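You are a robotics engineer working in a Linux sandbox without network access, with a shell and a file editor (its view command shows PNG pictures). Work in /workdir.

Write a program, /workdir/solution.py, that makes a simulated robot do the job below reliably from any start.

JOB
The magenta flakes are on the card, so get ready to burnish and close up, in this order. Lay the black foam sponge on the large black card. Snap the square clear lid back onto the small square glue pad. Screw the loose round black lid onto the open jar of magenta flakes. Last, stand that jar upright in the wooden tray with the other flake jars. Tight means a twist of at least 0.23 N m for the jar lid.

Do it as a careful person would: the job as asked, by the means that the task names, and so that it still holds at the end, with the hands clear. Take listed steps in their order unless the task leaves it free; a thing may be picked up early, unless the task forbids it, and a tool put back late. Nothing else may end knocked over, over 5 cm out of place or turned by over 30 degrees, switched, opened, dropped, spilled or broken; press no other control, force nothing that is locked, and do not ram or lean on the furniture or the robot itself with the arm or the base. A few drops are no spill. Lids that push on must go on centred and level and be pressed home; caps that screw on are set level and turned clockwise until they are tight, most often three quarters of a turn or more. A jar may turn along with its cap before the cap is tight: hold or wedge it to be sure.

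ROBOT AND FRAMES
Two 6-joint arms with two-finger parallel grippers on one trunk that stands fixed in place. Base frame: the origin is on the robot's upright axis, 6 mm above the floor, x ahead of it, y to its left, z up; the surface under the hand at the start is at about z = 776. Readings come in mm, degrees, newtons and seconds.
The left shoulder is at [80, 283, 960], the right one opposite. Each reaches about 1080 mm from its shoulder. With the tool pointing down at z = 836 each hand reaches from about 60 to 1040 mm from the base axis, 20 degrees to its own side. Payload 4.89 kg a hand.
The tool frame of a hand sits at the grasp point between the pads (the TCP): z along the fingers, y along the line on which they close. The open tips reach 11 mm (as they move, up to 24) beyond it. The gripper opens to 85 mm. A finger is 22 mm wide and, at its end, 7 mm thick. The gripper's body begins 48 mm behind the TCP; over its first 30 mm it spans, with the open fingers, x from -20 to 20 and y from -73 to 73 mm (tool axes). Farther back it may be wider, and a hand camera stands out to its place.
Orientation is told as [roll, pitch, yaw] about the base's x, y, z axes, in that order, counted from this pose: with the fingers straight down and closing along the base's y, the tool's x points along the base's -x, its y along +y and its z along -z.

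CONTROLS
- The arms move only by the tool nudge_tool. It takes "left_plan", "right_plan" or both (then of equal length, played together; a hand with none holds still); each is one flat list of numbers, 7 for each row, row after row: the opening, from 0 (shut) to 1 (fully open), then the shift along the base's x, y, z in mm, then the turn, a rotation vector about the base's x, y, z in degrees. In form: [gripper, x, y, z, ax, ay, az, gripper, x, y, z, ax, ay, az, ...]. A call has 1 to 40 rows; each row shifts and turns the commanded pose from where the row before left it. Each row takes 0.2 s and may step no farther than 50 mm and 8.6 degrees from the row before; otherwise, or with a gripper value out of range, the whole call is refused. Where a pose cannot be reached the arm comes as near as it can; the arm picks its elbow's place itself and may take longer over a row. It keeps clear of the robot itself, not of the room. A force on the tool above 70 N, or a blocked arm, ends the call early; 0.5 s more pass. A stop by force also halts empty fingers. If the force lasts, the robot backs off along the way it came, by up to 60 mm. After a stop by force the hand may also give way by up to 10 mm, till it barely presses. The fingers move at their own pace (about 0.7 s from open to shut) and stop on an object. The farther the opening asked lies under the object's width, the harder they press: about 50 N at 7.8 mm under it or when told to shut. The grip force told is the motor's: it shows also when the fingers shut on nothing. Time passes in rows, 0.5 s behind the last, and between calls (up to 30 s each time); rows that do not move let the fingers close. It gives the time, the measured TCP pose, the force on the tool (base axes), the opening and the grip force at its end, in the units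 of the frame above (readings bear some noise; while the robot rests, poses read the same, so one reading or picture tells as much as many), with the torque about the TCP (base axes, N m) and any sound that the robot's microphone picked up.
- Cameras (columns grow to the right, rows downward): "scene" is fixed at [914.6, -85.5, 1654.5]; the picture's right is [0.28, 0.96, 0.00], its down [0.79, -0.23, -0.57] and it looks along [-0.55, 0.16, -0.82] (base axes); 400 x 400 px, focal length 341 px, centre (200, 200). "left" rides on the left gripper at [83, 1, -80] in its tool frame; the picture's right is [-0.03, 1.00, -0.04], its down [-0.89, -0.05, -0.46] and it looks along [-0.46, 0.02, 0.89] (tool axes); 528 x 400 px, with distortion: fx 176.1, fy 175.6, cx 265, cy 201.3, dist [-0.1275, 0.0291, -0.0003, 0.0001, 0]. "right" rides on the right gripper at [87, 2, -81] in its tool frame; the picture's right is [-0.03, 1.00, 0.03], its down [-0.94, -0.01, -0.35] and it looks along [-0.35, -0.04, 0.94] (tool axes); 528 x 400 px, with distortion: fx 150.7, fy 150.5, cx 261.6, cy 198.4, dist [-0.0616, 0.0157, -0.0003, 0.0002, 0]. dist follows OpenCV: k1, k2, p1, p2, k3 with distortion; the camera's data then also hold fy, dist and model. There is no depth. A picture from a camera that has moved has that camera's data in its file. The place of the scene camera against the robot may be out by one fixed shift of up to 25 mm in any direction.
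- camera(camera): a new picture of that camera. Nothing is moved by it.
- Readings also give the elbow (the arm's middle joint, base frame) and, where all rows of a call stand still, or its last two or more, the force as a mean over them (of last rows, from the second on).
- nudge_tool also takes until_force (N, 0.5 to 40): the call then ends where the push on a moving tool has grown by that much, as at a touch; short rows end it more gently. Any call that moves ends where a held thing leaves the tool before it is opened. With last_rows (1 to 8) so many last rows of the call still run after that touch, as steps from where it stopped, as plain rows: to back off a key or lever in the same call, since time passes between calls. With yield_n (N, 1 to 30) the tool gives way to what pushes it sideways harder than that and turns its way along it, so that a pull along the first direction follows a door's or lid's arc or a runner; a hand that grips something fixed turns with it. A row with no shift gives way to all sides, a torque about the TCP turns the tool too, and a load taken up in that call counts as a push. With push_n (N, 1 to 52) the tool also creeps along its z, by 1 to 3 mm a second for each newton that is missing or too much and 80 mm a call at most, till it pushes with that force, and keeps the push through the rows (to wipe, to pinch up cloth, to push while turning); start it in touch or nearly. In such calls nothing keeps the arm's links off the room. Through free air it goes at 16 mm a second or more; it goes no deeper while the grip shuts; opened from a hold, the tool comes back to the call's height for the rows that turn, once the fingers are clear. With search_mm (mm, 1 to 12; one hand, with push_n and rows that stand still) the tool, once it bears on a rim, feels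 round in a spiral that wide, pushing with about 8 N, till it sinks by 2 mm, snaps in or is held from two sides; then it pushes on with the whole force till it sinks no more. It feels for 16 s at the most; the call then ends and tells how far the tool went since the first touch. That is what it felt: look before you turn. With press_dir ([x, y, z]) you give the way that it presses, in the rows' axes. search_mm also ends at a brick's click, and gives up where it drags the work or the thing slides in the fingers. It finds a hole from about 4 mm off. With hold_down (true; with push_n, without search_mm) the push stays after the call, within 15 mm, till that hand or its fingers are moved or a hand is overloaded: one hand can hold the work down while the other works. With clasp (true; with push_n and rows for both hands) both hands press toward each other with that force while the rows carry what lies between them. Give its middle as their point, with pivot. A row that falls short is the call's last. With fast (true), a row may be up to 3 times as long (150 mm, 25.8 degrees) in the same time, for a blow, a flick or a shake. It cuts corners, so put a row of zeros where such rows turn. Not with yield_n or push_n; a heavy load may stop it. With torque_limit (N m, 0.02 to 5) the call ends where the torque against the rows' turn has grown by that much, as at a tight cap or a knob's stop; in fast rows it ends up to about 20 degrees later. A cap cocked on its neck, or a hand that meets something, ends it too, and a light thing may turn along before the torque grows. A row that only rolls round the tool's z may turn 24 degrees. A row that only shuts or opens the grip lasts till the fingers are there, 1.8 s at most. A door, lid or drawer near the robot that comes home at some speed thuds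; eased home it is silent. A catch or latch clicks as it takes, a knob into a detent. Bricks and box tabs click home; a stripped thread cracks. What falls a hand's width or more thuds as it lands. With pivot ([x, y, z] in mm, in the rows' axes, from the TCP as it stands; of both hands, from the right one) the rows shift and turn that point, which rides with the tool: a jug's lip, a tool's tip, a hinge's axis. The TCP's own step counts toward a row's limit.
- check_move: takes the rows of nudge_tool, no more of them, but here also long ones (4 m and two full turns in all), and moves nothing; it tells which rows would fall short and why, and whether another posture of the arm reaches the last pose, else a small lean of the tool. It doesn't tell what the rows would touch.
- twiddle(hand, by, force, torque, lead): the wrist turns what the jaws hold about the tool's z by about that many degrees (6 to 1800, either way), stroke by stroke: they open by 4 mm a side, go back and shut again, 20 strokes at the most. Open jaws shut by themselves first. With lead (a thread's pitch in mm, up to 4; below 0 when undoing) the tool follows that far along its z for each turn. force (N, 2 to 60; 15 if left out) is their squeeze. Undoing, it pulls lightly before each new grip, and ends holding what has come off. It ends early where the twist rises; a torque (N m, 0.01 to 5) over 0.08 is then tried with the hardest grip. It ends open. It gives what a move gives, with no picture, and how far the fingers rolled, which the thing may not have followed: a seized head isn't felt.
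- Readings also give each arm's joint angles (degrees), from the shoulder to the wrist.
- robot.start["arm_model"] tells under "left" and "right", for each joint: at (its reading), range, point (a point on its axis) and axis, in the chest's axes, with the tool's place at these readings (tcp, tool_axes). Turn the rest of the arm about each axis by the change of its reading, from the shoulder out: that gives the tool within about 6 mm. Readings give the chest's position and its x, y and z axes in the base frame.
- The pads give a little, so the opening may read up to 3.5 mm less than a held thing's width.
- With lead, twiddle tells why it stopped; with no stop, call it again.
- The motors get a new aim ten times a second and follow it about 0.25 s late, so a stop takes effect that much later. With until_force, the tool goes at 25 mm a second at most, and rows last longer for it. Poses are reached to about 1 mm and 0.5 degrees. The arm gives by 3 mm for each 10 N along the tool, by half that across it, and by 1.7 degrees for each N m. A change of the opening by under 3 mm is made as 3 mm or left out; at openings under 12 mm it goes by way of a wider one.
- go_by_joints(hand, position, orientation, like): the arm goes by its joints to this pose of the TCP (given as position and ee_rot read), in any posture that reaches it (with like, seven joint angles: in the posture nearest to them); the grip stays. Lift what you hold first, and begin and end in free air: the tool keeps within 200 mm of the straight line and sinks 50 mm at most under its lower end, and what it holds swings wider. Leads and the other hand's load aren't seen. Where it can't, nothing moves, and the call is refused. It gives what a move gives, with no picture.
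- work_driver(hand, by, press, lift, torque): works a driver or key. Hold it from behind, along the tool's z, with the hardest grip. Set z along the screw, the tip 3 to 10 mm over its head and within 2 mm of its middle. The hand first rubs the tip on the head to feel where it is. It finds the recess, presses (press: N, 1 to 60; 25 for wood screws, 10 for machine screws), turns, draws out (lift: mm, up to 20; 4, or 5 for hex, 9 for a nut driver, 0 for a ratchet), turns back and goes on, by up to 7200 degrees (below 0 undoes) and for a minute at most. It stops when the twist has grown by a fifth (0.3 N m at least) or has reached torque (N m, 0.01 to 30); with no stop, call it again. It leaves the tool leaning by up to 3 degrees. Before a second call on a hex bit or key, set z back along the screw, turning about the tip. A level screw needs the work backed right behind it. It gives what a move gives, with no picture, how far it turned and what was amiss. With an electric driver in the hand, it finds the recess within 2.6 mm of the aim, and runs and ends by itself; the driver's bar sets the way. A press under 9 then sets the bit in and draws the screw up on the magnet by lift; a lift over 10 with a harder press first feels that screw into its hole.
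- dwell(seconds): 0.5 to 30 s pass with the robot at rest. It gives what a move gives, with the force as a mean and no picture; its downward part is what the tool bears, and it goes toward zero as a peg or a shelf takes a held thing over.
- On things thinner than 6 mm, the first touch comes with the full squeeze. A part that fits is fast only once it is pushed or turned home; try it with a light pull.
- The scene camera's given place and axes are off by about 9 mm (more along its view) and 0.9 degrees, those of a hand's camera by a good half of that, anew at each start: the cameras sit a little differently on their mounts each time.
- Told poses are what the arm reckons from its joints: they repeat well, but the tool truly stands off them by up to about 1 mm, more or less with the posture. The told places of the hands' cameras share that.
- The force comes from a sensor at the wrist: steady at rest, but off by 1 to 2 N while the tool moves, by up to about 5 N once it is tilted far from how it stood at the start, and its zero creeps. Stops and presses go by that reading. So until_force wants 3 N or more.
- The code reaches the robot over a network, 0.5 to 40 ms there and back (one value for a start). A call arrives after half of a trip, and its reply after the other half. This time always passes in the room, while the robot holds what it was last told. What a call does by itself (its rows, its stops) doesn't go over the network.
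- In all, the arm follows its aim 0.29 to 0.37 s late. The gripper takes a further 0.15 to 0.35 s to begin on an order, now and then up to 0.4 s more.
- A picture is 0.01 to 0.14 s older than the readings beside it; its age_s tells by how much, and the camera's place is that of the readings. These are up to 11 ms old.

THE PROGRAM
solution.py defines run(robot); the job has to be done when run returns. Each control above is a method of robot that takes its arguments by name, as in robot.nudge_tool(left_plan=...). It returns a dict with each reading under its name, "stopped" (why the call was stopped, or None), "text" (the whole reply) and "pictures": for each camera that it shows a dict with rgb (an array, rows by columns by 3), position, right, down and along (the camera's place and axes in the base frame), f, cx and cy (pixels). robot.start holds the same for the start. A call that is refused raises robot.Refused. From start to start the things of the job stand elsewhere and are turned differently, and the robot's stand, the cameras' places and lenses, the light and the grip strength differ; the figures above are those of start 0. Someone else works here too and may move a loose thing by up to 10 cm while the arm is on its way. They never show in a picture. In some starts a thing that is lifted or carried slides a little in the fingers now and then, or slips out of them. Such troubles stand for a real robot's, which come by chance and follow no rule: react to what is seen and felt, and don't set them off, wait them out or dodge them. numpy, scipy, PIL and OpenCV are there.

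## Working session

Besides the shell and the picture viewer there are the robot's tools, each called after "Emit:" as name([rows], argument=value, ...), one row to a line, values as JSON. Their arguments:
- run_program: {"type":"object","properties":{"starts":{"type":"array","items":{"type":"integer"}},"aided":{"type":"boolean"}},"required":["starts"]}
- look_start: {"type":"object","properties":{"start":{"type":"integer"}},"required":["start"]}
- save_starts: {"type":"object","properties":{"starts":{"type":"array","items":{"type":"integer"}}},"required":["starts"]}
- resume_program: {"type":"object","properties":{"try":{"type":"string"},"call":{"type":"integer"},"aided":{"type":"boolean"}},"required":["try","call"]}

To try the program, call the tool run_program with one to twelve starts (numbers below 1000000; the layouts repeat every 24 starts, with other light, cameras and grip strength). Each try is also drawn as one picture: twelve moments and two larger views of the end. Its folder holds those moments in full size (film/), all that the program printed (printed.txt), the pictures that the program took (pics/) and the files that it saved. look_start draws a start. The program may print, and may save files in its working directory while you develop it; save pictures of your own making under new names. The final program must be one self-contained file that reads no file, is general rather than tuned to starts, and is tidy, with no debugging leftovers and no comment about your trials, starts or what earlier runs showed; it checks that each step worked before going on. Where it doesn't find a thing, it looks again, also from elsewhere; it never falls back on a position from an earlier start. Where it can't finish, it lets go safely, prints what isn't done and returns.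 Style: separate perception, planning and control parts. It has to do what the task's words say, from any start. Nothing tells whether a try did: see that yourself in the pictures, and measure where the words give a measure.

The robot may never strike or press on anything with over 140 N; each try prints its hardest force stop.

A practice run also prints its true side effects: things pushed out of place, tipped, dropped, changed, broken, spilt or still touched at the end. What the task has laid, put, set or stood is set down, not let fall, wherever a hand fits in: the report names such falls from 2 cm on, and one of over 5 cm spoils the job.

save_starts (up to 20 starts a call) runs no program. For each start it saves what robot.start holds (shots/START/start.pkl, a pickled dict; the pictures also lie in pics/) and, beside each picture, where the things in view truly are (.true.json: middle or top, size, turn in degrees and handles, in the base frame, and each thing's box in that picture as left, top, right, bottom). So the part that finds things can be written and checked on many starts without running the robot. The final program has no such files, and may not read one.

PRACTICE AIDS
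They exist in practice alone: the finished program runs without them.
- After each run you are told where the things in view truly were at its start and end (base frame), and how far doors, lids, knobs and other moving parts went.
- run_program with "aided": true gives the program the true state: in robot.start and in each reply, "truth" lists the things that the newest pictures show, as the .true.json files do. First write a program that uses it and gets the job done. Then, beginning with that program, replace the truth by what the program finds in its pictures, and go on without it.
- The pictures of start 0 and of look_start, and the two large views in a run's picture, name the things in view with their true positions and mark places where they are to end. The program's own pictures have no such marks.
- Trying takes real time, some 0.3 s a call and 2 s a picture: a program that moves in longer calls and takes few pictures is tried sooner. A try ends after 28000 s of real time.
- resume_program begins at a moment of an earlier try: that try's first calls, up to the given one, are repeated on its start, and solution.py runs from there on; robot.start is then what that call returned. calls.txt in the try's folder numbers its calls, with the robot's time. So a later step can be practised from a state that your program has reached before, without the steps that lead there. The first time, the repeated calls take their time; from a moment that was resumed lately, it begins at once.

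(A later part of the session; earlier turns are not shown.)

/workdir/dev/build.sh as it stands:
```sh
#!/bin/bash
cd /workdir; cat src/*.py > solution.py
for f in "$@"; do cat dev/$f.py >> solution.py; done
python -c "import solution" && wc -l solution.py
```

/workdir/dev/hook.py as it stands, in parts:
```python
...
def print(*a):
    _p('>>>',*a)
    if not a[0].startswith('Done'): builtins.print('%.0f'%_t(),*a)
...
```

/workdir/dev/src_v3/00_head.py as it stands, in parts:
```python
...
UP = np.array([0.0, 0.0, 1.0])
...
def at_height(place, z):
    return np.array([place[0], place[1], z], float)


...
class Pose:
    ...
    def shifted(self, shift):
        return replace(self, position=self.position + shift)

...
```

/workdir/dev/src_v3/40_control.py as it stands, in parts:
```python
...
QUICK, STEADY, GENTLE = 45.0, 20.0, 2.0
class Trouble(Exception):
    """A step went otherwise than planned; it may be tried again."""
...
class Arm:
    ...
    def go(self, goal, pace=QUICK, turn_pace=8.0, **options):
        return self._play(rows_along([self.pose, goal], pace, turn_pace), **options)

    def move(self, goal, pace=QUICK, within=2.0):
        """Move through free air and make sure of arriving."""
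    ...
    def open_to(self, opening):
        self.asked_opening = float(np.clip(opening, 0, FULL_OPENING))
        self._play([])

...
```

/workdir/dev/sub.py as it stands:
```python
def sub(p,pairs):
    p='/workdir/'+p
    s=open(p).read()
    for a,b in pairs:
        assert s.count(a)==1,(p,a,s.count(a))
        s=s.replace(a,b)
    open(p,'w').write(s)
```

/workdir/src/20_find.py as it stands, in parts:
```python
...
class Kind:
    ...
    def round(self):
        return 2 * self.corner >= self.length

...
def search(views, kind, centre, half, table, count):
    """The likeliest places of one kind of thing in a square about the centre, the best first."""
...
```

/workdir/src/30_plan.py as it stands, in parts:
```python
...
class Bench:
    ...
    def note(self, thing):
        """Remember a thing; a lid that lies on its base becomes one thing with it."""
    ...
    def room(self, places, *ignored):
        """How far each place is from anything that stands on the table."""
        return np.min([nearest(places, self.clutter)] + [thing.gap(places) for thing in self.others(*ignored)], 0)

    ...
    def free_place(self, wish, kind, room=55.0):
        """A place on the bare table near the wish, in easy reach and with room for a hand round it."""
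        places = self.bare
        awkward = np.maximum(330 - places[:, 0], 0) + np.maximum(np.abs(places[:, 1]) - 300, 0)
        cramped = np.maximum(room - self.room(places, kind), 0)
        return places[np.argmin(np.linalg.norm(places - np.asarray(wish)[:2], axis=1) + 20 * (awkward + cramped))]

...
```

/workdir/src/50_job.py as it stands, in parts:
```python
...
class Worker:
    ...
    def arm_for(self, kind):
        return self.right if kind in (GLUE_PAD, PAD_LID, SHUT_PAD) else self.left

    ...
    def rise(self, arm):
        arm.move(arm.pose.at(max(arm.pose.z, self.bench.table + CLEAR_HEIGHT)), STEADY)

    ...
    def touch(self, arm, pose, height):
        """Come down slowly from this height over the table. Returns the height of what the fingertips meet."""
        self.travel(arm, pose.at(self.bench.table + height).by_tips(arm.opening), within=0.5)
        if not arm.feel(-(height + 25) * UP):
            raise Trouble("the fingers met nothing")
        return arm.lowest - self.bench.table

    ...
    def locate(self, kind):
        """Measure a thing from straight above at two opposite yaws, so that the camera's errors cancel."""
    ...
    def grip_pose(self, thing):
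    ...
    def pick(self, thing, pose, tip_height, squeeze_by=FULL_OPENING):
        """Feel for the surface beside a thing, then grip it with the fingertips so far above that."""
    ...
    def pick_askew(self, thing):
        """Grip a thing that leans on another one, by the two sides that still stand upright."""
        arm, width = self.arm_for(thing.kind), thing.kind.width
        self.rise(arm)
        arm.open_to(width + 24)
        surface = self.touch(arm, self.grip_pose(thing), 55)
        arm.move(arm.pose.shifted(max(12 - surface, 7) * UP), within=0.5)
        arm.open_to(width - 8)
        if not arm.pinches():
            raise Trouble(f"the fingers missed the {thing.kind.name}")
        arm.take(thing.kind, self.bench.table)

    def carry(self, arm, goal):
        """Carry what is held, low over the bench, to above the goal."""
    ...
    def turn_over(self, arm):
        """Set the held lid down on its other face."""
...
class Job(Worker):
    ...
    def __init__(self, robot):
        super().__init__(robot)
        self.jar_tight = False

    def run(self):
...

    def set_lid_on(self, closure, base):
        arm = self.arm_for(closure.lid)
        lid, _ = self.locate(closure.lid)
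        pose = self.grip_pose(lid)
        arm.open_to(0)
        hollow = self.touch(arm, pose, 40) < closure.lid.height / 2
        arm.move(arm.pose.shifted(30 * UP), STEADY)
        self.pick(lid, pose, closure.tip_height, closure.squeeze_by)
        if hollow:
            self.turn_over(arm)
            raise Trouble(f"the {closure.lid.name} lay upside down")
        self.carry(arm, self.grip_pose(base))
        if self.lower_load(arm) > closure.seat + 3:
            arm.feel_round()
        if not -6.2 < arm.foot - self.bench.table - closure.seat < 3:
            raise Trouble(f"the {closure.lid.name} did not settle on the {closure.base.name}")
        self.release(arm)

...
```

```bash
cd /workdir; grep LOST runs/023_start26/debug.txt | cut -c1-200; cat > dev/t_take.py <<'E'
import re,glob,sys,numpy as np
for run in sys.argv[1:]:
  for kind in('clear lid','black lid'):
    o=[];m=[]
    for f in sorted(glob.glob('/workdir/runs/%s_*/debug.txt'%run)):
        last=None
        for l in open(f):
            if 'locate  '+kind in l and 'TRUE' in l: last=np.array(eval(re.search(r'TRUE (\[.*?\])',l)[1]))
            if re.search('take \w+ '+kind,l) and 'TRUE' in l and ' t0 ' in l:
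                p=np.array(re.search(r'P\(\[(.*?)\]',l)[1].split(),float); t=np.array(eval(re.search(r'TRUE (\[.*?\])',l)[1]))
                o.append(round(float(np.linalg.norm((p-t)[:2])),1)); m.append(round(float(np.linalg.norm((last-t)[:2])),1) if last is not None else None)
    print(run,kind,o,m)
E
python dev/t_take.py 021 022 023 2>&1 | grep -v Warn | cut -c1-300
```

```text
 251.5 LOST None | P([ 447.4 -270.8  836.4] -11.6 [-0.1 -0.2]) F[ 0.6 -0.3 -0.2] tw0.00 w29.6 sq0.0  TRUE [460.0, -277.0, 788.0] y-24.0 t27 [774.0, 801.0]
 453.6 LOST None | P([452.6  83.4 846.6] -29.5 [0.1 0.3]) F[ 0.  -0.5  0.4] tw0.03 w0.0 sq68.4  TRUE [450.0, 79.0, 794.0] y-68.0 t53 [771.0, 817.0]
  if re.search('take \w+ '+kind,l) and 'TRUE' in l and ' t0 ' in l:
021 clear lid [1.0, 0.9, 1.5, 1.0, 0.4, 0.9, 1.0, 0.2, 0.3, 1.2, 0.8, 0.5, 0.8] [0.0, 0.0, 1.0, 1.0, 1.0, 1.0, 1.0, 1.0, 1.0, 1.0, 1.0, 0.0, 0.0]
021 black lid [0.2, 0.4, 0.4, 0.7, 0.3, 0.1, 0.7, 0.4, 0.3, 0.5] [0.0, 1.4, 1.0, 1.4, 0.0, 0.0, 0.0, 1.0, 1.0, 1.0]
022 clear lid [0.0, 0.5, 0.5, 0.8, 0.8, 0.8, 0.9, 0.5, 0.7, 0.3, 0.6] [0.0, 1.4, 1.0, 0.0, 0.0, 1.0, 0.0, 1.0, 0.0, 0.0, 0.0]
022 black lid [2.0, 0.3, 0.4] [0.0, 1.0, 1.0]
023 clear lid [0.7, 0.6, 1.3, 2.1, 0.1, 2.4, 0.9, 0.6, 0.6, 1.0] [1.0, 0.0, 2.2, 1.4, 1.0, 2.2, 1.0, 0.0, 1.0, 1.0]
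023 black lid [0.4, 0.9, 0.8, 0.1, 0.9, 0.8, 0.7, 0.4, 0.5, 0.4] [1.0, 0.0, 1.0, 0.0, 1.0, 0.0, 0.0, 0.0, 1.0, 1.0]
```

```bash
cd /workdir; grep "stopped in" runs/023_start26/debug.txt | cut -c1-170 | head -7; sed -n '/451.7 INJECT/,+1p' runs/023_start26/debug.txt | cut -c1-200; sed -n 139,175p runs/023_start26/debug.txt | cut -c1-150 | awk 'NR%2==1'; cat runs/023_start26/printed.txt
```

```text
  55.5   play right 36 {'until_force': 4.0} stopped in row 27  | P([ 714.2 -246.2  801. ] 3.3 [0.1 0.2]) F[ 0.  -0.2  1. ] tw0.01 w19.6 sq0.0  
  97.5   play left 36 {'until_force': 4.0} stopped in row 26  | P([688.5 -32.9 801.4] -25.5 [-0.3 -0.3]) F[0.  0.9 0.4] tw0.03 w20.0 sq0.1  
 152.5   play left 36 {'until_force': 4.0} stopped in row 17  | P([901.2 171.3 816.6] -53.1 [-0.3  0.2]) F[-0.2  0.3  1. ] tw0.05 w34.0 sq0.3  
 224.2   play right 33 {'until_force': 4.0} stopped in row 17  | P([ 524.7 -374.   810.1] -30.0 [0.1 0.3]) F[-0.2  0.2  2.3] tw-0.00 w0.0 sq69.0  
 237.8   play right 33 {'until_force': 4.0} stopped in row 22  | P([ 525.5 -374.3  795.2] -29.7 [-0.  -0.2]) F[ 0.4 -0.2  1.2] tw0.02 w48.0 sq0.2  
 280.2   play right 41 {'until_force': 4.0} stopped in row 30  | P([ 461.  -277.2  793.3] -23.8 [0. 0.]) F[ 0.1 -0.8  0.5] tw0.00 w58.4 sq0.1  
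 292.0   play right 16 {'until_force': 4.0} stopped in row 15  | P([ 503.  -289.6  804.7] -23.3 [-0.  -0.1]) F[ 0.6 -0.1  0.8] tw-0.00 w34.8 sq83.8  TRUE [502.0, -289.0, 
 451.7 INJECT black lid 31 TRUE [450.0, 79.0, 794.0] y-68.0 t53 [771.0, 817.0]
 453.6 LOST None | P([452.6  83.4 846.6] -29.5 [0.1 0.3]) F[ 0.  -0.5  0.4] tw0.03 w0.0 sq68.4  TRUE [450.0, 79.0, 794.0] y-68.0 t53 [771.0, 817.0]
 639.8   play left 5 {}  | P([449.5 102.2 816.4] -63.5 [ 0.2 -0.4]) F[ 0.3 -1.9  6.7] tw0.06 w42.0 sq82.4  
 641.1 take left shut jar 773.39 -> None | P([449.3 102.7 816.5] -63.5 [ 0.4 -0.3]) F[ 0.2 -1.1  2.2] tw0.03 w42.0 sq82.6  
 642.6   play left 2 {}  | P([449.  103.1 854.5] -63.5 [ 0.4 -0.2]) F[-0.3 -0.5 -0.4] tw0.01 w42.0 sq82.4  
 646.0   play left 3 {}  | P([479.7   1.  854.9] -40.1 [-0.2 -0.4]) F[-0.9 -0.2  0. ] tw0.02 w42.0 sq82.3  
 648.6   play left 1 {}  | P([478.8   1.7 855.1] -39.8 [0.1 0.2]) F[-0.3 -0.1  0. ] tw0.03 w42.0 sq82.6  
 662.3   play right 11 {'until_force': 6.0}  | P([478.7 -10.4 830.1] -89.7 [60.   0.2]) F[ 0.  -0.6 -1.1] tw-0.01 w62.0 sq0.0  
 667.2   play left 1 {}  | P([478.8  20.6 857.5] -43.1 [-30.   -0.1]) F[ 0.4 -1.8  0.2] tw0.32 w42.0 sq82.4  
 669.9   play left 1 {}  | P([479.1  20.3 857.5] -45.8 [-30.   -0.1]) F[ 0.5 -1.6  0.7] tw0.38 w42.0 sq82.0  
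 672.4   play left 1 {}  | P([478.8  20.3 858. ] -48.7 [-29.9  -0.2]) F[ 1.6 -1.6 -0.8] tw0.41 w42.0 sq82.6  
 675.0   play left 1 {}  | P([478.8  20.1 857.6] -51.5 [-30.1  -0. ]) F[ 2.3 -0.6  0.1] tw0.44 w42.0 sq82.3  
 677.6   play left 1 {}  | P([478.8  20.7 857.5] -54.6 [-30.2   0.1]) F[ 1.6 -2.9  0.2] tw0.52 w42.0 sq82.0  
 689.5   play left 4 {}  | P([478.9   1.7 854.7] -54.8 [-0.   0.4]) F[-0.5 -0.2 -0.2] tw0.03 w42.0 sq82.4  
 691.0   play left 2 {}  | P([478.6   0.7 856.2] -63.5 [ 0.5 -0.4]) F[-0.9 -0.2  0. ] tw0.04 w42.0 sq82.7  
 693.6   play left 1 {}  | P([479.3   1.3 855.1] -63.5 [ 0.2 -0. ]) F[-1.4  0.   0.1] tw0.02 w42.0 sq82.2  
 698.8 lower_load  left -> -0.11 
 713.4 search V2 [423.9 367.6] -> [<wooden tray [424.8 368.5] y65.5 s1.000 q0.80>]
 713.4 search V2 [424.2 369.4] -> [<shut jar [465.  377.7] y0.0 s1.000 q0.09>]
 713.4 tray_pose  <wooden tray [424.2 369.4] y65.0 s0.995 q0.80> A899 773.29 -> [P([395.  340.2 798.3] -13.4 [-0. -0.]),36.59] 
 724.7 locate  shut jar -> [<shut jar [479.4   1.6] y1.9 s0.993 q0.96>,V2] 
252 Trouble while trying to snap the clear lid onto the glue pad: the clear lid has slipped out of the fingers.
454 Trouble while trying to screw the black lid onto the jar: the black lid has slipped out of the fingers.
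678 The jar's lid is turned to 0.45 N m.
778 The job is done.
```

```bash
cd /workdir/dev; python - <<'E'
from sub import sub
sub('src/50_job.py',[
('''        arm.open_to(width - 8)
''','''        arm.open_to(width + 5)
        arm.open_to(width - 5)
'''),
('''        lid, _ = self.locate(closure.lid)
        pose = self.grip_pose(lid)
        arm.open_to(0)
        hollow = self.touch(arm, pose, 40) < closure.lid.height / 2
        arm.move(arm.pose.shifted(30 * UP), STEADY)
        self.pick(lid, pose, closure.tip_height, closure.squeeze_by)
        if hollow:
            self.turn_over(arm)
            raise Trouble(f"the {closure.lid.name} lay upside down")
        self.carry(arm, self.grip_pose(base))
''','''        self.pick_lid(closure)
        self.carry(arm, self.grip_pose(base))
'''),
('''    def set_lid_on(self, closure, base):
        arm = self.arm_for(closure.lid)
''','''    def pick_lid(self, closure):
        lid, _ = self.locate(closure.lid)
        self.pick(lid, self.grip_pose(lid), closure.tip_height, closure.squeeze_by)

    def put_lid_to_rights(self, closure):
        """Slide a lid out from among other things, and turn it over if its top feels hollow."""
        arm, bench = self.arm_for(closure.lid), self.bench
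        lid, _ = self.locate(closure.lid)
        arm.open_to(0)
        hollow = self.touch(arm, self.grip_pose(lid), 40) < closure.lid.height / 2
        if bench.room(lid.place, closure.lid) < closure.lid.width / 2 + 18:
            place = bench.free_place(lid.place, closure.lid)
            arm.go(replace(arm.pose, position=at_height(place, arm.pose.z)), pace=4.0, push_n=6)
            bench.note(replace(lid, place=place))
        self.rise(arm)
        if hollow:
            self.pick_lid(closure)
            self.turn_over(arm)

    def set_lid_on(self, closure, base):
        arm = self.arm_for(closure.lid)
        if closure in self.tried:
            self.put_lid_to_rights(closure)
        self.tried.add(closure)
'''),
('''        self.jar_tight = False
''','''        self.tried = set()
        self.jar_tight = False
'''),
])
E
./build.sh hook; cd ..; for r in 022_start26:250 022_start39:284 023_start28:270; do awk -v t=${r#*:} '$2>t{print FILENAME,$0; exit}' runs/${r%:*}/calls.txt; done
```

```text
1544 solution.py
runs/022_start26/calls.txt 147 250.2 s nudge_tool
runs/022_start39/calls.txt 163 284.4 s check_move
runs/023_start28/calls.txt 163 270.4 s nudge_tool
```

Emit:
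resume_program(try="022_start26", call=147, aided=true)

```text
start 26: the program ran to its end; ended at 1031 s after 437 calls; force stops 0; side effects: none; picture: runs/024_start26/film.png
truly, at the start (base frame, mm): burnishing sponge middle [901.0, 171.0, 790.0]; large black card middle [772.0, -125.0, 777.0], its own corners [[649.0, 5.0, 777.0], [681.0, -279.0, 777.0], [895.0, -255.0, 777.0], [863.0, 29.0, 777.0]], 100% lying open; mini stamp pad middle [435.0, -264.0, 782.0], turned 168.0 degrees; magenta flake jar middle [448.0, 103.0, 788.0], turned 122.0 degrees; wooden jar tray top [423.0, 369.0, 778.0], turned -115.0 degrees; pad lid middle [524.0, -374.0, 780.0], turned -30.0 degrees; jar lid middle [527.0, -144.0, 780.0], turned -88.0 degrees; soft mop brush middle [656.0, 290.0, 782.0], turned -6.0 degrees; jar lid middle [448.0, 358.0, 802.0], turned -132.0 degrees; ring stamp middle [724.0, 223.0, 799.0], turned -25.0 degrees; jar lid middle [470.0, 405.0, 802.0], turned -157.0 degrees; gold flake jar middle [470.0, 405.0, 792.0], turned -157.0 degrees; heart stamp middle [742.0, 343.0, 799.0], turned -124.0 degrees; glue pen middle [744.0, -379.0, 783.0], turned -93.0 degrees; wooden jar tray middle [423.0, 369.0, 783.0], turned -115.0 degrees; jar lid middle [421.0, 428.0, 802.0], turned -82.0 degrees
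truly, at the end (base frame, mm): burnishing sponge middle [712.0, -86.0, 790.0]; large black card middle [772.0, -125.0, 777.0], its own corners [[649.0, 5.0, 777.0], [681.0, -279.0, 777.0], [895.0, -255.0, 777.0], [863.0, 29.0, 777.0]], 100% lying open; mini stamp pad middle [435.0, -263.0, 782.0], turned 167.0 degrees; wooden jar tray top [424.0, 369.0, 778.0], turned -115.0 degrees; jar lid middle [421.0, 428.0, 802.0], turned -82.0 degrees; green flake jar middle [421.0, 428.0, 792.0], turned -82.0 degrees; jar lid middle [470.0, 405.0, 802.0], turned -157.0 degrees; gold flake jar middle [470.0, 405.0, 792.0], turned -157.0 degrees; jar lid middle [448.0, 358.0, 802.0], turned -132.0 degrees; wooden jar tray middle [424.0, 369.0, 783.0], turned -115.0 degrees; jar lid middle [395.0, 339.0, 802.0], turned -90.0 degrees; small dish middle [718.0, 521.0, 789.0], turned -87.0 degrees; pad lid middle [435.0, -263.0, 786.0], turned -13.0 degrees; kitchen scale middle [709.0, 747.0, 783.0], turned -53.0 degrees; card blank middle [759.0, -682.0, 775.0], its own corners [[681.0, -636.0, 775.0], [689.0, -741.0, 775.0], [837.0, -729.0, 775.0], [828.0, -624.0, 775.0]], 100% lying open; glue pen middle [744.0, -379.0, 783.0], turned -93.0 degrees
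truly, parts that move: box dust tab turns from 95 (shut) to 0 (open) degrees: -0 at the start, -0 to -0 on the way, -0 at the end; window box lid turns from 0 (shut) to 170 (open) degrees: -0 at the start, -0 to -0 on the way, -0 at the end; kitchen scale tare button slides from 0 (shut) to 2 (open) mm: -0 at the start, -0 to -0 on the way, -0 at the end; box flap turns from 0 (shut) to 150 (open) degrees: 88 at the start, 88 to 88 on the way, 88 at the end; dial turns from 0 (shut) to 355 (open) degrees: 0 at the start, 0 to 0 on the way, 0 at the end
556 Trouble while trying to snap the clear lid onto the glue pad: the clear lid did not settle on the glue pad.
931 The jar's lid is turned to 0.44 N m.
1030 The job is done.
```

Emit:
resume_program(try="023_start28", call=163, aided=true)

```text
start 28: the program ran to its end; ended at 812 s after 319 calls; force stops 0; side effects: none; picture: runs/025_start28/film.png
truly, at the start (base frame, mm): burnishing sponge middle [759.0, 296.0, 805.0]; large black card middle [628.0, 0.0, 792.0], its own corners [[505.0, 131.0, 792.0], [536.0, -153.0, 792.0], [751.0, -130.0, 792.0], [720.0, 154.0, 792.0]], 100% lying open; mini stamp pad middle [360.0, 34.0, 796.0], turned 179.0 degrees; magenta flake jar middle [455.0, -24.0, 802.0], turned 101.0 degrees; wooden jar tray top [337.0, 225.0, 793.0], turned -110.0 degrees; heart stamp middle [620.0, 419.0, 813.0], turned -101.0 degrees; star stamp middle [677.0, 469.0, 813.0], turned -111.0 degrees; ring stamp middle [604.0, 362.0, 813.0], turned -93.0 degrees; jar lid middle [615.0, 547.0, 812.0], turned -22.0 degrees; glue pen middle [598.0, -254.0, 797.0], turned -93.0 degrees; blister tray middle [752.0, 293.0, 800.0], turned -77.0 degrees; empty jar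 middle [615.0, 547.0, 802.0], turned -22.0 degrees; pen cap middle [646.0, -258.0, 798.0], turned -93.0 degrees; soft mop brush middle [514.0, 415.0, 797.0], turned -6.0 degrees; pad lid middle [395.0, -248.0, 795.0], turned -148.0 degrees; jar lid middle [383.0, -18.0, 794.0], turned -89.0 degrees
truly, at the end (base frame, mm): burnishing sponge middle [630.0, 1.0, 805.0]; large black card middle [628.0, 0.0, 792.0], its own corners [[505.0, 131.0, 792.0], [536.0, -153.0, 792.0], [751.0, -130.0, 792.0], [720.0, 154.0, 792.0]], 100% lying open; mini stamp pad middle [360.0, 34.0, 796.0], turned 178.0 degrees; wooden jar tray top [337.0, 225.0, 793.0], turned -110.0 degrees; small dish middle [588.0, 644.0, 804.0], turned -127.0 degrees; jar lid middle [615.0, 547.0, 812.0], turned -22.0 degrees; card blank middle [611.0, -557.0, 789.0], its own corners [[534.0, -511.0, 789.0], [542.0, -615.0, 789.0], [689.0, -604.0, 789.0], [681.0, -499.0, 789.0]], 100% lying open; soft mop brush middle [514.0, 415.0, 797.0], turned -6.0 degrees; card blank middle [620.0, -687.0, 789.0], its own corners [[548.0, -631.0, 789.0], [543.0, -736.0, 789.0], [691.0, -743.0, 789.0], [696.0, -638.0, 789.0]], 100% lying open; heart stamp middle [620.0, 419.0, 813.0], turned -101.0 degrees; star stamp middle [677.0, 469.0, 813.0], turned -111.0 degrees; ring stamp middle [604.0, 362.0, 813.0], turned -93.0 degrees; jar lid middle [330.0, 283.0, 816.0], turned -77.0 degrees; card blank middle [628.0, -822.0, 789.0], its own corners [[551.0, -774.0, 789.0], [557.0, -879.0, 789.0], [705.0, -870.0, 789.0], [699.0, -765.0, 789.0]], 100% lying open; jar lid middle [381.0, 264.0, 816.0], turned -152.0 degrees; jar lid middle [363.0, 215.0, 816.0], turned -127.0 degrees
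truly, parts that move: box dust tab turns from 95 (shut) to 0 (open) degrees: 0 at the start, 0 to 0 on the way, 0 at the end; window box lid turns from 0 (shut) to 170 (open) degrees: -0 at the start, -0 to -0 on the way, -0 at the end; box flap turns from 0 (shut) to 150 (open) degrees: 88 at the start, 88 to 88 on the way, 88 at the end; kitchen scale tare button slides from 0 (shut) to 2 (open) mm: -0 at the start, -0 to -0 on the way, -0 at the end; dial turns from 0 (shut) to 355 (open) degrees: 0 at the start, 0 to 0 on the way, 0 at the end; heat tool switch slides from 0 (shut) to 14 (open) mm: 0 at the start, 0 to 0 on the way, 0 at the end
457 Trouble while trying to snap the clear lid onto the glue pad: the fingers did not come down beside the clear lid.
716 The jar's lid is turned to 0.45 N m.
812 The job is done.
```

Emit:
run_program(starts=[48,49,50,51,52,53,54,55,56,57,58,59], aided=true)

```text
start 48: the program ran to its end; ended at 528 s after 296 calls; force stops 0; side effects: none; picture: runs/026_start48/film.png
truly, at the start (base frame, mm): burnishing sponge middle [742.0, 281.0, 789.0]; large black card middle [610.0, -14.0, 776.0], its own corners [[487.0, 117.0, 776.0], [517.0, -167.0, 776.0], [732.0, -145.0, 777.0], [702.0, 140.0, 776.0]], 100% lying open; mini stamp pad middle [311.0, -191.0, 781.0], turned 52.0 degrees; magenta flake jar middle [365.0, 173.0, 787.0], turned 146.0 degrees; glue pen middle [579.0, -268.0, 782.0], turned -93.0 degrees; pen cap middle [627.0, -272.0, 782.0], turned -93.0 degrees; heart stamp middle [630.0, 373.0, 798.0], turned -110.0 degrees; blister tray middle [734.0, 278.0, 784.0], turned -77.0 degrees; ring stamp middle [544.0, 421.0, 798.0], turned -71.0 degrees; star stamp middle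 [720.0, 476.0, 798.0], turned -137.0 degrees; pad lid middle [374.0, -281.0, 780.0], turned -123.0 degrees; soft mop brush middle [497.0, 402.0, 781.0], turned -6.0 degrees; small non-stick sheet middle [789.0, -290.0, 776.0], its own corners [[825.0, -201.0, 776.0], [694.0, -274.0, 776.0], [753.0, -379.0, 776.0], [884.0, -306.0, 776.0]], 100% lying open; box dust tab middle [848.0, 323.0, 791.0], turned to 0.0 degrees (shut 95.0, open 0.0); jar lid middle [619.0, 544.0, 797.0], turned -48.0 degrees; empty jar middle [619.0, 544.0, 787.0], turned -48.0 degrees
truly, at the end (base frame, mm): burnishing sponge middle [606.0, -17.0, 789.0]; large black card middle [610.0, -14.0, 776.0], its own corners [[487.0, 117.0, 776.0], [517.0, -167.0, 776.0], [732.0, -145.0, 777.0], [702.0, 140.0, 776.0]], 100% lying open; mini stamp pad middle [311.0, -191.0, 781.0], turned 52.0 degrees; magenta flake jar middle [268.0, 339.0, 791.0], turned 130.0 degrees; wooden jar tray top [311.0, 327.0, 777.0], turned -176.0 degrees; small dish middle [561.0, 617.0, 788.0], turned -140.0 degrees; card blank middle [591.0, -571.0, 774.0], its own corners [[514.0, -524.0, 774.0], [521.0, -629.0, 774.0], [669.0, -618.0, 774.0], [661.0, -513.0, 774.0]], 100% lying open; jar lid middle [619.0, 544.0, 797.0], turned -48.0 degrees; ring stamp middle [544.0, 421.0, 798.0], turned -71.0 degrees; jar lid middle [361.0, 357.0, 801.0], turned -143.0 degrees; card blank middle [599.0, -701.0, 774.0], its own corners [[528.0, -645.0, 774.0], [523.0, -750.0, 774.0], [670.0, -757.0, 774.0], [675.0, -652.0, 774.0]], 100% lying open; soft mop brush middle [497.0, 402.0, 781.0], turned -6.0 degrees; dial middle [662.0, 709.0, 821.0], turned to 0.0 degrees (shut 0.0, open 355.0); kitchen timer middle [662.0,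 709.0, 791.0], turned -108.0 degrees; jar lid middle [268.0, 339.0, 801.0], turned -73.0 degrees; jar lid middle [364.0, 303.0, 801.0], turned 142.0 degrees
truly, parts that move: box dust tab turns from 95 (shut) to 0 (open) degrees: 0 at the start, 0 to 0 on the way, 0 at the end; window box lid turns from 0 (shut) to 170 (open) degrees: -0 at the start, -0 to -0 on the way, -0 at the end; box flap turns from 0 (shut) to 150 (open) degrees: 88 at the start, 88 to 88 on the way, 88 at the end; kitchen scale tare button slides from 0 (shut) to 2 (open) mm: -0 at the start, -0 to -0 on the way, -0 at the end; dial turns from 0 (shut) to 355 (open) degrees: 0 at the start, 0 to 0 on the way, 0 at the end; heat tool switch slides from 0 (shut) to 14 (open) mm: 0 at the start, 0 to 0 on the way, 0 at the end
425 The jar's lid is turned to 0.44 N m.
528 The job is done.

start 49: the program ran to its end; ended at 523 s after 301 calls; force stops 0; side effects: none; picture: runs/026_start49/film.png
truly, at the start (base frame, mm): burnishing sponge middle [756.0, 257.0, 802.0]; large black card middle [611.0, -31.0, 789.0], its own corners [[495.0, 105.0, 789.0], [512.0, -180.0, 788.0], [727.0, -168.0, 789.0], [711.0, 118.0, 789.0]], 100% lying open; mini stamp pad middle [255.0, -130.0, 793.0], turned 27.0 degrees; magenta flake jar middle [375.0, 69.0, 799.0], turned -110.0 degrees; wooden jar tray top [388.0, 374.0, 790.0], turned 177.0 degrees; pen cap middle [617.0, -290.0, 794.0], turned -96.0 degrees; glue pen middle [569.0, -284.0, 794.0], turned -96.0 degrees; ring stamp middle [603.0, 372.0, 810.0], turned -23.0 degrees; jar lid middle [438.0, 344.0, 813.0], turned 135.0 degrees; soft mop brush middle [520.0, 389.0, 794.0], turned -170.0 degrees; jar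 lid middle [441.0, 398.0, 813.0], turned -150.0 degrees; small non-stick sheet middle [778.0, -315.0, 788.0], its own corners [[818.0, -228.0, 788.0], [684.0, -295.0, 788.0], [738.0, -403.0, 788.0], [872.0, -335.0, 788.0]], 100% lying open; heart stamp middle [587.0, 440.0, 810.0], turned -137.0 degrees; jar lid middle [386.0, 347.0, 813.0], turned 160.0 degrees; blister tray middle [749.0, 255.0, 797.0], turned -79.0 degrees; silver flake jar middle [386.0, 347.0, 803.0], turned 160.0 degrees
truly, at the end (base frame, mm): burnishing sponge middle [611.0, -34.0, 802.0]; large black card middle [611.0, -31.0, 789.0], its own corners [[495.0, 105.0, 789.0], [512.0, -180.0, 788.0], [727.0, -168.0, 789.0], [711.0, 118.0, 789.0]], 100% lying open; mini stamp pad middle [256.0, -130.0, 793.0], turned 27.0 degrees; wooden jar tray top [388.0, 374.0, 790.0], turned 177.0 degrees; card blank middle [568.0, -587.0, 786.0], its own corners [[492.0, -537.0, 786.0], [495.0, -642.0, 786.0], [643.0, -638.0, 786.0], [640.0, -533.0, 786.0]], 100% lying open; jar lid middle [441.0, 398.0, 813.0], turned -150.0 degrees; small dish middle [599.0, 599.0, 800.0], turned -115.0 degrees; jar lid middle [350.0, 389.0, 813.0], turned -84.0 degrees; card blank middle [570.0, -717.0, 786.0], its own corners [[501.0, -658.0, 786.0], [491.0, -763.0, 786.0], [639.0, -777.0, 786.0], [648.0, -672.0, 786.0]], 100% lying open; dial middle [630.0, 711.0, 834.0], turned to 0.0 degrees (shut 0.0, open 355.0); wooden jar tray middle [388.0, 374.0, 795.0], turned 177.0 degrees; heart stamp middle [587.0, 440.0, 810.0], turned -137.0 degrees; jar lid middle [386.0, 347.0, 813.0], turned 160.0 degrees; jar lid middle [438.0, 344.0, 813.0], turned 135.0 degrees; kitchen timer middle [630.0, 711.0, 803.0],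 turned -57.0 degrees; jar lid middle [651.0, 520.0, 809.0], turned -81.0 degrees
truly, parts that move: window box lid turns from 0 (shut) to 170 (open) degrees: -0 at the start, -0 to -0 on the way, -0 at the end; box flap turns from 0 (shut) to 150 (open) degrees: 88 at the start, 88 to 88 on the way, 88 at the end; box dust tab turns from 95 (shut) to 0 (open) degrees: 0 at the start, 0 to 0 on the way, 0 at the end; dial turns from 0 (shut) to 355 (open) degrees: 0 at the start, 0 to 0 on the way, 0 at the end; kitchen scale tare button slides from 0 (shut) to 2 (open) mm: -0 at the start, -0 to -0 on the way, -0 at the end; heat tool switch slides from 0 (shut) to 14 (open) mm: 0 at the start, 0 to 0 on the way, 0 at the end
425 The jar's lid is turned to 0.43 N m.
523 The job is done.

start 50: the program ran to its end; ended at 552 s after 294 calls; force stops 0; side effects: none; picture: runs/026_start50/film.png
truly, at the start (base frame, mm): burnishing sponge middle [901.0, 171.0, 790.0]; large black card middle [772.0, -125.0, 777.0], its own corners [[649.0, 5.0, 777.0], [681.0, -279.0, 777.0], [895.0, -255.0, 777.0], [863.0, 30.0, 777.0]], 100% lying open; mini stamp pad middle [435.0, -264.0, 782.0], turned 168.0 degrees; magenta flake jar middle [448.0, 103.0, 788.0], turned 122.0 degrees; wooden jar tray top [423.0, 369.0, 778.0], turned -115.0 degrees; glue pen middle [744.0, -379.0, 783.0], turned -93.0 degrees; pad lid middle [524.0, -374.0, 780.0], turned -30.0 degrees; jar lid middle [527.0, -144.0, 780.0], turned -88.0 degrees; jar lid middle [448.0, 358.0, 802.0], turned -132.0 degrees; pen cap middle [792.0, -383.0, 783.0], turned -93.0 degrees; soft mop brush middle [656.0, 290.0, 782.0], turned -6.0 degrees; ring stamp middle [724.0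, 223.0, 799.0], turned -25.0 degrees; jar lid middle [470.0, 405.0, 802.0], turned -157.0 degrees; paper sheet middle [791.0, -94.0, 776.0], its own corners [[666.0, 31.0, 776.0], [702.0, -246.0, 776.0], [916.0, -218.0, 776.0], [881.0, 59.0, 776.0]], 100% lying open; wooden jar tray middle [423.0, 369.0, 783.0], turned -115.0 degrees; paper sheet middle [800.0, -94.0, 777.0], its own corners [[675.0, 31.0, 777.0], [711.0, -246.0, 777.0], [925.0, -218.0, 780.0], [890.0, 58.0, 777.0]], 100% lying open
truly, at the end (base frame, mm): burnishing sponge middle [773.0, -125.0, 790.0]; large black card middle [772.0, -125.0, 777.0], its own corners [[649.0, 5.0, 777.0], [681.0, -279.0, 777.0], [895.0, -255.0, 777.0], [863.0, 30.0, 777.0]], 100% lying open; mini stamp pad middle [435.0, -263.0, 782.0], turned 168.0 degrees; wooden jar tray top [423.0, 369.0, 778.0], turned -115.0 degrees; jar lid middle [421.0, 428.0, 802.0], turned -82.0 degrees; jar lid middle [470.0, 405.0, 802.0], turned -157.0 degrees; jar lid middle [448.0, 358.0, 802.0], turned -132.0 degrees; wooden jar tray middle [423.0, 369.0, 783.0], turned -115.0 degrees; jar lid middle [395.0, 339.0, 802.0], turned -83.0 degrees; kitchen scale tare button middle [673.0, 652.0, 793.0], slid to -0.0 (shut 0.0, open 2.0); small dish middle [718.0, 521.0, 789.0], turned -87.0 degrees; pad lid middle [435.0, -263.0, 786.0], turned -12.0 degrees; kitchen scale middle [709.0, 747.0, 783.0], turned -53.0 degrees; card blank middle [759.0, -682.0, 775.0], its own corners [[681.0, -636.0, 775.0], [689.0, -741.0, 775.0], [837.0, -728.0, 775.0], [828.0, -624.0, 775.0]], 100% lying open; glue pen middle [744.0, -379.0, 783.0], turned -93.0 degrees; jar lid middle [777.0, 433.0, 798.0], turned -115.0 degrees
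truly, parts that move: box dust tab turns from 95 (shut) to 0 (open) degrees: 0 at the start, 0 to 0 on the way, 0 at the end; window box lid turns from 0 (shut) to 170 (open) degrees: -0 at the start, -0 to -0 on the way, -0 at the end; box flap turns from 0 (shut) to 150 (open) degrees: 88 at the start, 88 to 88 on the way, 88 at the end; kitchen scale tare button slides from 0 (shut) to 2 (open) mm: -0 at the start, -0 to -0 on the way, -0 at the end
454 The jar's lid is turned to 0.42 N m.
552 The job is done.

start 51: the program ran to its end; ended at 958 s after 619 calls; force stops 0; side effects: none; picture: runs/026_start51/film.png
truly, at the start (base frame, mm): burnishing sponge middle [774.0, 223.0, 798.0]; large black card middle [623.0, -62.0, 785.0], its own corners [[509.0, 77.0, 785.0], [520.0, -209.0, 785.0], [736.0, -201.0, 786.0], [725.0, 85.0, 786.0]], 100% lying open; mini stamp pad middle [357.0, -140.0, 790.0], turned -60.0 degrees; magenta flake jar middle [318.0, 5.0, 796.0], turned -76.0 degrees; jar lid middle [338.0, 164.0, 810.0], turned -151.0 degrees; soft mop brush middle [540.0, 360.0, 791.0], turned -171.0 degrees; jar lid middle [334.0, 110.0, 810.0], turned 134.0 degrees; green flake jar middle [338.0, 164.0, 800.0], turned -151.0 degrees; gold flake jar middle [334.0, 110.0, 800.0], turned 134.0 degrees; pen cap middle [623.0, -321.0, 791.0], turned -97.0 degrees; ring stamp middle [605.0, 365.0, 807.0], turned -86.0 degrees; paper sheet middle [644.0, -33.0, 785.0], its own corners [[529.0, 101.0, 785.0], [544.0, -178.0, 785.0], [759.0, -167.0, 785.0], [745.0, 112.0, 785.0]], 100% lying open; small non-stick sheet middle [783.0, -350.0, 785.0], its own corners [[825.0, -264.0, 785.0], [689.0, -328.0, 785.0], [741.0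, -436.0, 785.0], [876.0, -372.0, 785.0]], 100% lying open; paper sheet middle [653.0, -34.0, 785.0], its own corners [[538.0, 100.0, 785.0], [553.0, -179.0, 785.0], [768.0, -168.0, 788.0], [754.0, 111.0, 785.0]], 100% lying open; glue pen middle [575.0, -314.0, 791.0], turned -97.0 degrees; blister tray middle [767.0, 220.0, 794.0], turned -81.0 degrees
truly, at the end (base frame, mm): burnishing sponge middle [622.0, -65.0, 798.0]; large black card middle [623.0, -62.0, 785.0], its own corners [[509.0, 77.0, 785.0], [520.0, -209.0, 785.0], [736.0, -201.0, 786.0], [725.0, 85.0, 786.0]], 100% lying open; mini stamp pad middle [356.0, -141.0, 790.0], turned -60.0 degrees; magenta flake jar middle [448.0, 0.0, 796.0], turned -90.0 degrees; wooden jar tray top [284.0, 141.0, 787.0], turned 176.0 degrees; card blank middle [567.0, -617.0, 783.0], its own corners [[492.0, -565.0, 783.0], [493.0, -670.0, 783.0], [641.0, -669.0, 783.0], [640.0, -564.0, 783.0]], 100% lying open; small dish middle [630.0, 589.0, 797.0], turned -141.0 degrees; card blank middle [566.0, -747.0, 783.0], its own corners [[498.0, -687.0, 783.0], [486.0, -791.0, 783.0], [633.0, -808.0, 783.0], [645.0, -704.0, 783.0]], 100% lying open; heart stamp middle [640.0, 434.0, 807.0], turned -62.0 degrees; jar lid middle [677.0, 492.0, 806.0], turned -52.0 degrees; soft mop brush middle [540.0, 360.0, 791.0], turned -171.0 degrees; ring stamp middle [605.0, 365.0, 807.0], turned -86.0 degrees; dial middle [734.0, 647.0, 830.0], turned to 0.0 degrees (shut 0.0, open 355.0); card blank middle [565.0, -882.0, 783.0], its own corners [[491.0, -829.0, 783.0], [490.0, -934.0, 783.0], [638.0, -936.0, 783.0], [639.0, -831.0, 783.0]], 100% lying open; kitchen timer middle [734.0, 647.0, 800.0], turned -68.0 degrees;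 glue pen middle [575.0, -314.0, 791.0], turned -97.0 degrees
truly, parts that move: window box lid turns from 0 (shut) to 170 (open) degrees: -0 at the start, -0 to -0 on the way, -0 at the end; box dust tab turns from 95 (shut) to 0 (open) degrees: 0 at the start, 0 to 0 on the way, 0 at the end; box flap turns from 0 (shut) to 150 (open) degrees: 88 at the start, 88 to 88 on the way, 88 at the end; dial turns from 0 (shut) to 355 (open) degrees: 0 at the start, 0 to 0 on the way, 0 at the end; kitchen scale tare button slides from 0 (shut) to 2 (open) mm: -0 at the start, -0 to -0 on the way, -0 at the end; heat tool switch slides from 0 (shut) to 14 (open) mm: 0 at the start, 0 to 0 on the way, 0 at the end
227 Trouble while trying to snap the clear lid onto the glue pad: the clear lid has slipped out of the fingers.
512 The jar's lid is turned to 0.43 N m.
628 Trouble while trying to stand the jar in the tray: the wooden tray is not to be found.
696 Trouble while trying to stand the jar in the tray: the wooden tray is not to be found.
769 Trouble while trying to stand the jar in the tray: the wooden tray is not to be found.
829 Trouble while trying to stand the jar in the tray: the wooden tray is not to be found.
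897 Trouble while trying to stand the jar in the tray: the wooden tray is not to be found.
952 Trouble while trying to stand the jar in the tray: the wooden tray is not to be found.
958 Not done: stand the jar in the tray

start 52: the program ran to its end; ended at 534 s after 308 calls; force stops 0; side effects: none; picture: runs/026_start52/film.png
truly, at the start (base frame, mm): burnishing sponge middle [759.0, 296.0, 805.0]; large black card middle [628.0, 0.0, 792.0], its own corners [[505.0, 131.0, 792.0], [536.0, -153.0, 792.0], [751.0, -130.0, 792.0], [720.0, 154.0, 792.0]], 100% lying open; mini stamp pad middle [360.0, 34.0, 796.0], turned 179.0 degrees; magenta flake jar middle [455.0, -24.0, 802.0], turned 101.0 degrees; wooden jar tray top [337.0, 225.0, 793.0], turned -110.0 degrees; ring stamp middle [604.0, 362.0, 813.0], turned -93.0 degrees; heart stamp middle [620.0, 419.0, 813.0], turned -101.0 degrees; star stamp middle [677.0, 469.0, 813.0], turned -111.0 degrees; blister tray middle [752.0, 293.0, 800.0], turned -77.0 degrees; soft mop brush middle [514.0, 415.0, 797.0], turned -6.0 degrees; pen cap middle [646.0, -258.0, 798.0], turned -93.0 degrees; glue pen middle [598.0, -254.0, 797.0], turned -93.0 degrees; jar lid middle [615.0, 547.0, 812.0], turned -22.0 degrees; small non-stick sheet middle [808.0, -275.0, 791.0], its own corners [[844.0, -186.0, 791.0], [713.0, -260.0, 791.0], [772.0, -364.0, 791.0], [903.0, -291.0, 791.0]], 100% lying open; box dust tab middle [882.0, 382.0, 807.0], turned to 0.0 degrees (shut 95.0, open 0.0); jar lid middle [381.0, 264.0, 816.0], turned -152.0 degrees
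truly, at the end (base frame, mm): burnishing sponge middle [628.0, 2.0, 805.0]; large black card middle [628.0, 0.0, 792.0], its own corners [[505.0, 131.0, 792.0], [536.0, -153.0, 792.0], [751.0, -130.0, 792.0], [720.0, 154.0, 792.0]], 100% lying open; mini stamp pad middle [360.0, 34.0, 796.0], turned 179.0 degrees; wooden jar tray top [337.0, 225.0, 793.0], turned -110.0 degrees; card blank middle [611.0, -557.0, 789.0], its own corners [[534.0, -511.0, 789.0], [542.0, -615.0, 789.0], [689.0, -604.0, 789.0], [681.0, -499.0, 789.0]], 100% lying open; soft mop brush middle [514.0, 415.0, 797.0], turned -6.0 degrees; card blank middle [620.0, -687.0, 789.0], its own corners [[548.0, -631.0, 789.0], [543.0, -736.0, 789.0], [691.0, -743.0, 789.0], [696.0, -638.0, 789.0]], 100% lying open; heart stamp middle [620.0, 419.0, 813.0], turned -101.0 degrees; star stamp middle [677.0, 469.0, 813.0], turned -111.0 degrees; ring stamp middle [604.0, 362.0, 813.0], turned -93.0 degrees; jar lid middle [330.0, 283.0, 816.0], turned -77.0 degrees; card blank middle [628.0, -822.0, 789.0], its own corners [[551.0, -774.0, 789.0], [557.0, -879.0, 789.0], [705.0, -870.0, 789.0], [699.0, -765.0, 789.0]], 100% lying open; jar lid middle [381.0, 264.0, 816.0], turned -152.0 degrees; jar lid middle [363.0, 215.0, 816.0], turned -127.0 degrees; wooden jar tray middle [337.0, 225.0, 798.0], turned -110.0 degrees; glue pen middle [598.0, -254.0, 797.0], turned -93.0 degrees
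truly, parts that move: box dust tab turns from 95 (shut) to 0 (open) degrees: 0 at the start, 0 to 0 on the way, 0 at the end; window box lid turns from 0 (shut) to 170 (open) degrees: -0 at the start, -0 to -0 on the way, -0 at the end; box flap turns from 0 (shut) to 150 (open) degrees: 88 at the start, 88 to 88 on the way, 88 at the end; kitchen scale tare button slides from 0 (shut) to 2 (open) mm: -0 at the start, -0 to -0 on the way, -0 at the end; dial turns from 0 (shut) to 355 (open) degrees: 0 at the start, 0 to 0 on the way, 0 at the end; heat tool switch slides from 0 (shut) to 14 (open) mm: 0 at the start, 0 to 0 on the way, 0 at the end
435 The jar's lid is turned to 0.44 N m.
534 The job is done.

start 53: the program ran to its end; ended at 524 s after 305 calls; force stops 0; side effects: none; picture: runs/026_start53/film.png
truly, at the start (base frame, mm): burnishing sponge middle [853.0, 232.0, 800.0]; large black card middle [685.0, -44.0, 787.0], its own corners [[580.0, 101.0, 787.0], [574.0, -185.0, 786.0], [790.0, -190.0, 787.0], [796.0, 96.0, 787.0]], 100% lying open; mini stamp pad middle [297.0, -154.0, 791.0], turned -82.0 degrees; magenta flake jar middle [528.0, 39.0, 797.0], turned 37.0 degrees; wooden jar tray top [474.0, 254.0, 788.0], turned -168.0 degrees; ring stamp middle [706.0, 345.0, 808.0], turned -35.0 degrees; blister tray middle [846.0, 229.0, 795.0], turned -84.0 degrees; soft mop brush middle [626.0, 382.0, 792.0], turned -13.0 degrees; jar lid middle [530.0, 239.0, 811.0], turned 150.0 degrees; heart stamp middle [704.0, 417.0, 808.0], turned -76.0 degrees; gold flake jar middle [530.0, 239.0, 801.0], turned 150.0 degrees; jar lid middle [519.0, 291.0, 811.0], turned -135.0 degrees; green flake jar middle [519.0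, 291.0, 801.0], turned -135.0 degrees; star stamp middle [834.0, 406.0, 808.0], turned -74.0 degrees; glue pen middle [623.0, -293.0, 792.0], turned -101.0 degrees; pen cap middle [670.0, -303.0, 793.0], turned -101.0 degrees
truly, at the end (base frame, mm): burnishing sponge middle [684.0, -46.0, 800.0]; large black card middle [685.0, -44.0, 787.0], its own corners [[580.0, 101.0, 787.0], [574.0, -185.0, 786.0], [790.0, -190.0, 787.0], [796.0, 96.0, 787.0]], 100% lying open; mini stamp pad middle [298.0, -154.0, 791.0], turned -82.0 degrees; wooden jar tray top [474.0, 254.0, 788.0], turned -168.0 degrees; card blank middle [597.0, -595.0, 784.0], its own corners [[526.0, -539.0, 784.0], [520.0, -644.0, 784.0], [668.0, -651.0, 784.0], [674.0, -547.0, 784.0]], 100% lying open; card blank middle [589.0, -725.0, 784.0], its own corners [[525.0, -660.0, 784.0], [507.0, -764.0, 784.0], [652.0, -789.0, 784.0], [671.0, -686.0, 784.0]], 100% lying open; jar lid middle [519.0, 291.0, 811.0], turned -135.0 degrees; card blank middle [579.0, -860.0, 784.0], its own corners [[509.0, -802.0, 784.0], [502.0, -907.0, 784.0], [650.0, -917.0, 784.0], [657.0, -812.0, 784.0]], 100% lying open; small dish middle [731.0, 605.0, 799.0], turned -127.0 degrees; soft mop brush middle [626.0, 382.0, 792.0], turned -13.0 degrees; jar lid middle [432.0, 258.0, 811.0], turned -95.0 degrees; heart stamp middle [704.0, 417.0, 808.0], turned -76.0 degrees; wooden jar tray middle [474.0, 254.0, 793.0], turned -168.0 degrees; jar lid middle [766.0, 514.0, 807.0], turned -146.0 degrees; jar lid middle [480.0, 227.0, 811.0], turned 175.0 degrees; jar lid middle [530.0, 239.0, 811.0], turned 150.0 degrees
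truly, parts that move: window box lid turns from 0 (shut) to 170 (open) degrees: -0 at the start, -0 to -0 on the way, -0 at the end; box dust tab turns from 95 (shut) to 0 (open) degrees: 0 at the start, 0 to 0 on the way, 0 at the end; box flap turns from 0 (shut) to 150 (open) degrees: 88 at the start, 88 to 88 on the way, 88 at the end; kitchen scale tare button slides from 0 (shut) to 2 (open) mm: -0 at the start, -0 to -0 on the way, -0 at the end; heat tool switch slides from 0 (shut) to 14 (open) mm: 0 at the start, 0 to 0 on the way, 0 at the end
430 The jar's lid is turned to 0.69 N m.
524 The job is done.

start 54: the program ran to its end; ended at 558 s after 304 calls; force stops 0; side effects: none; picture: runs/026_start54/film.png
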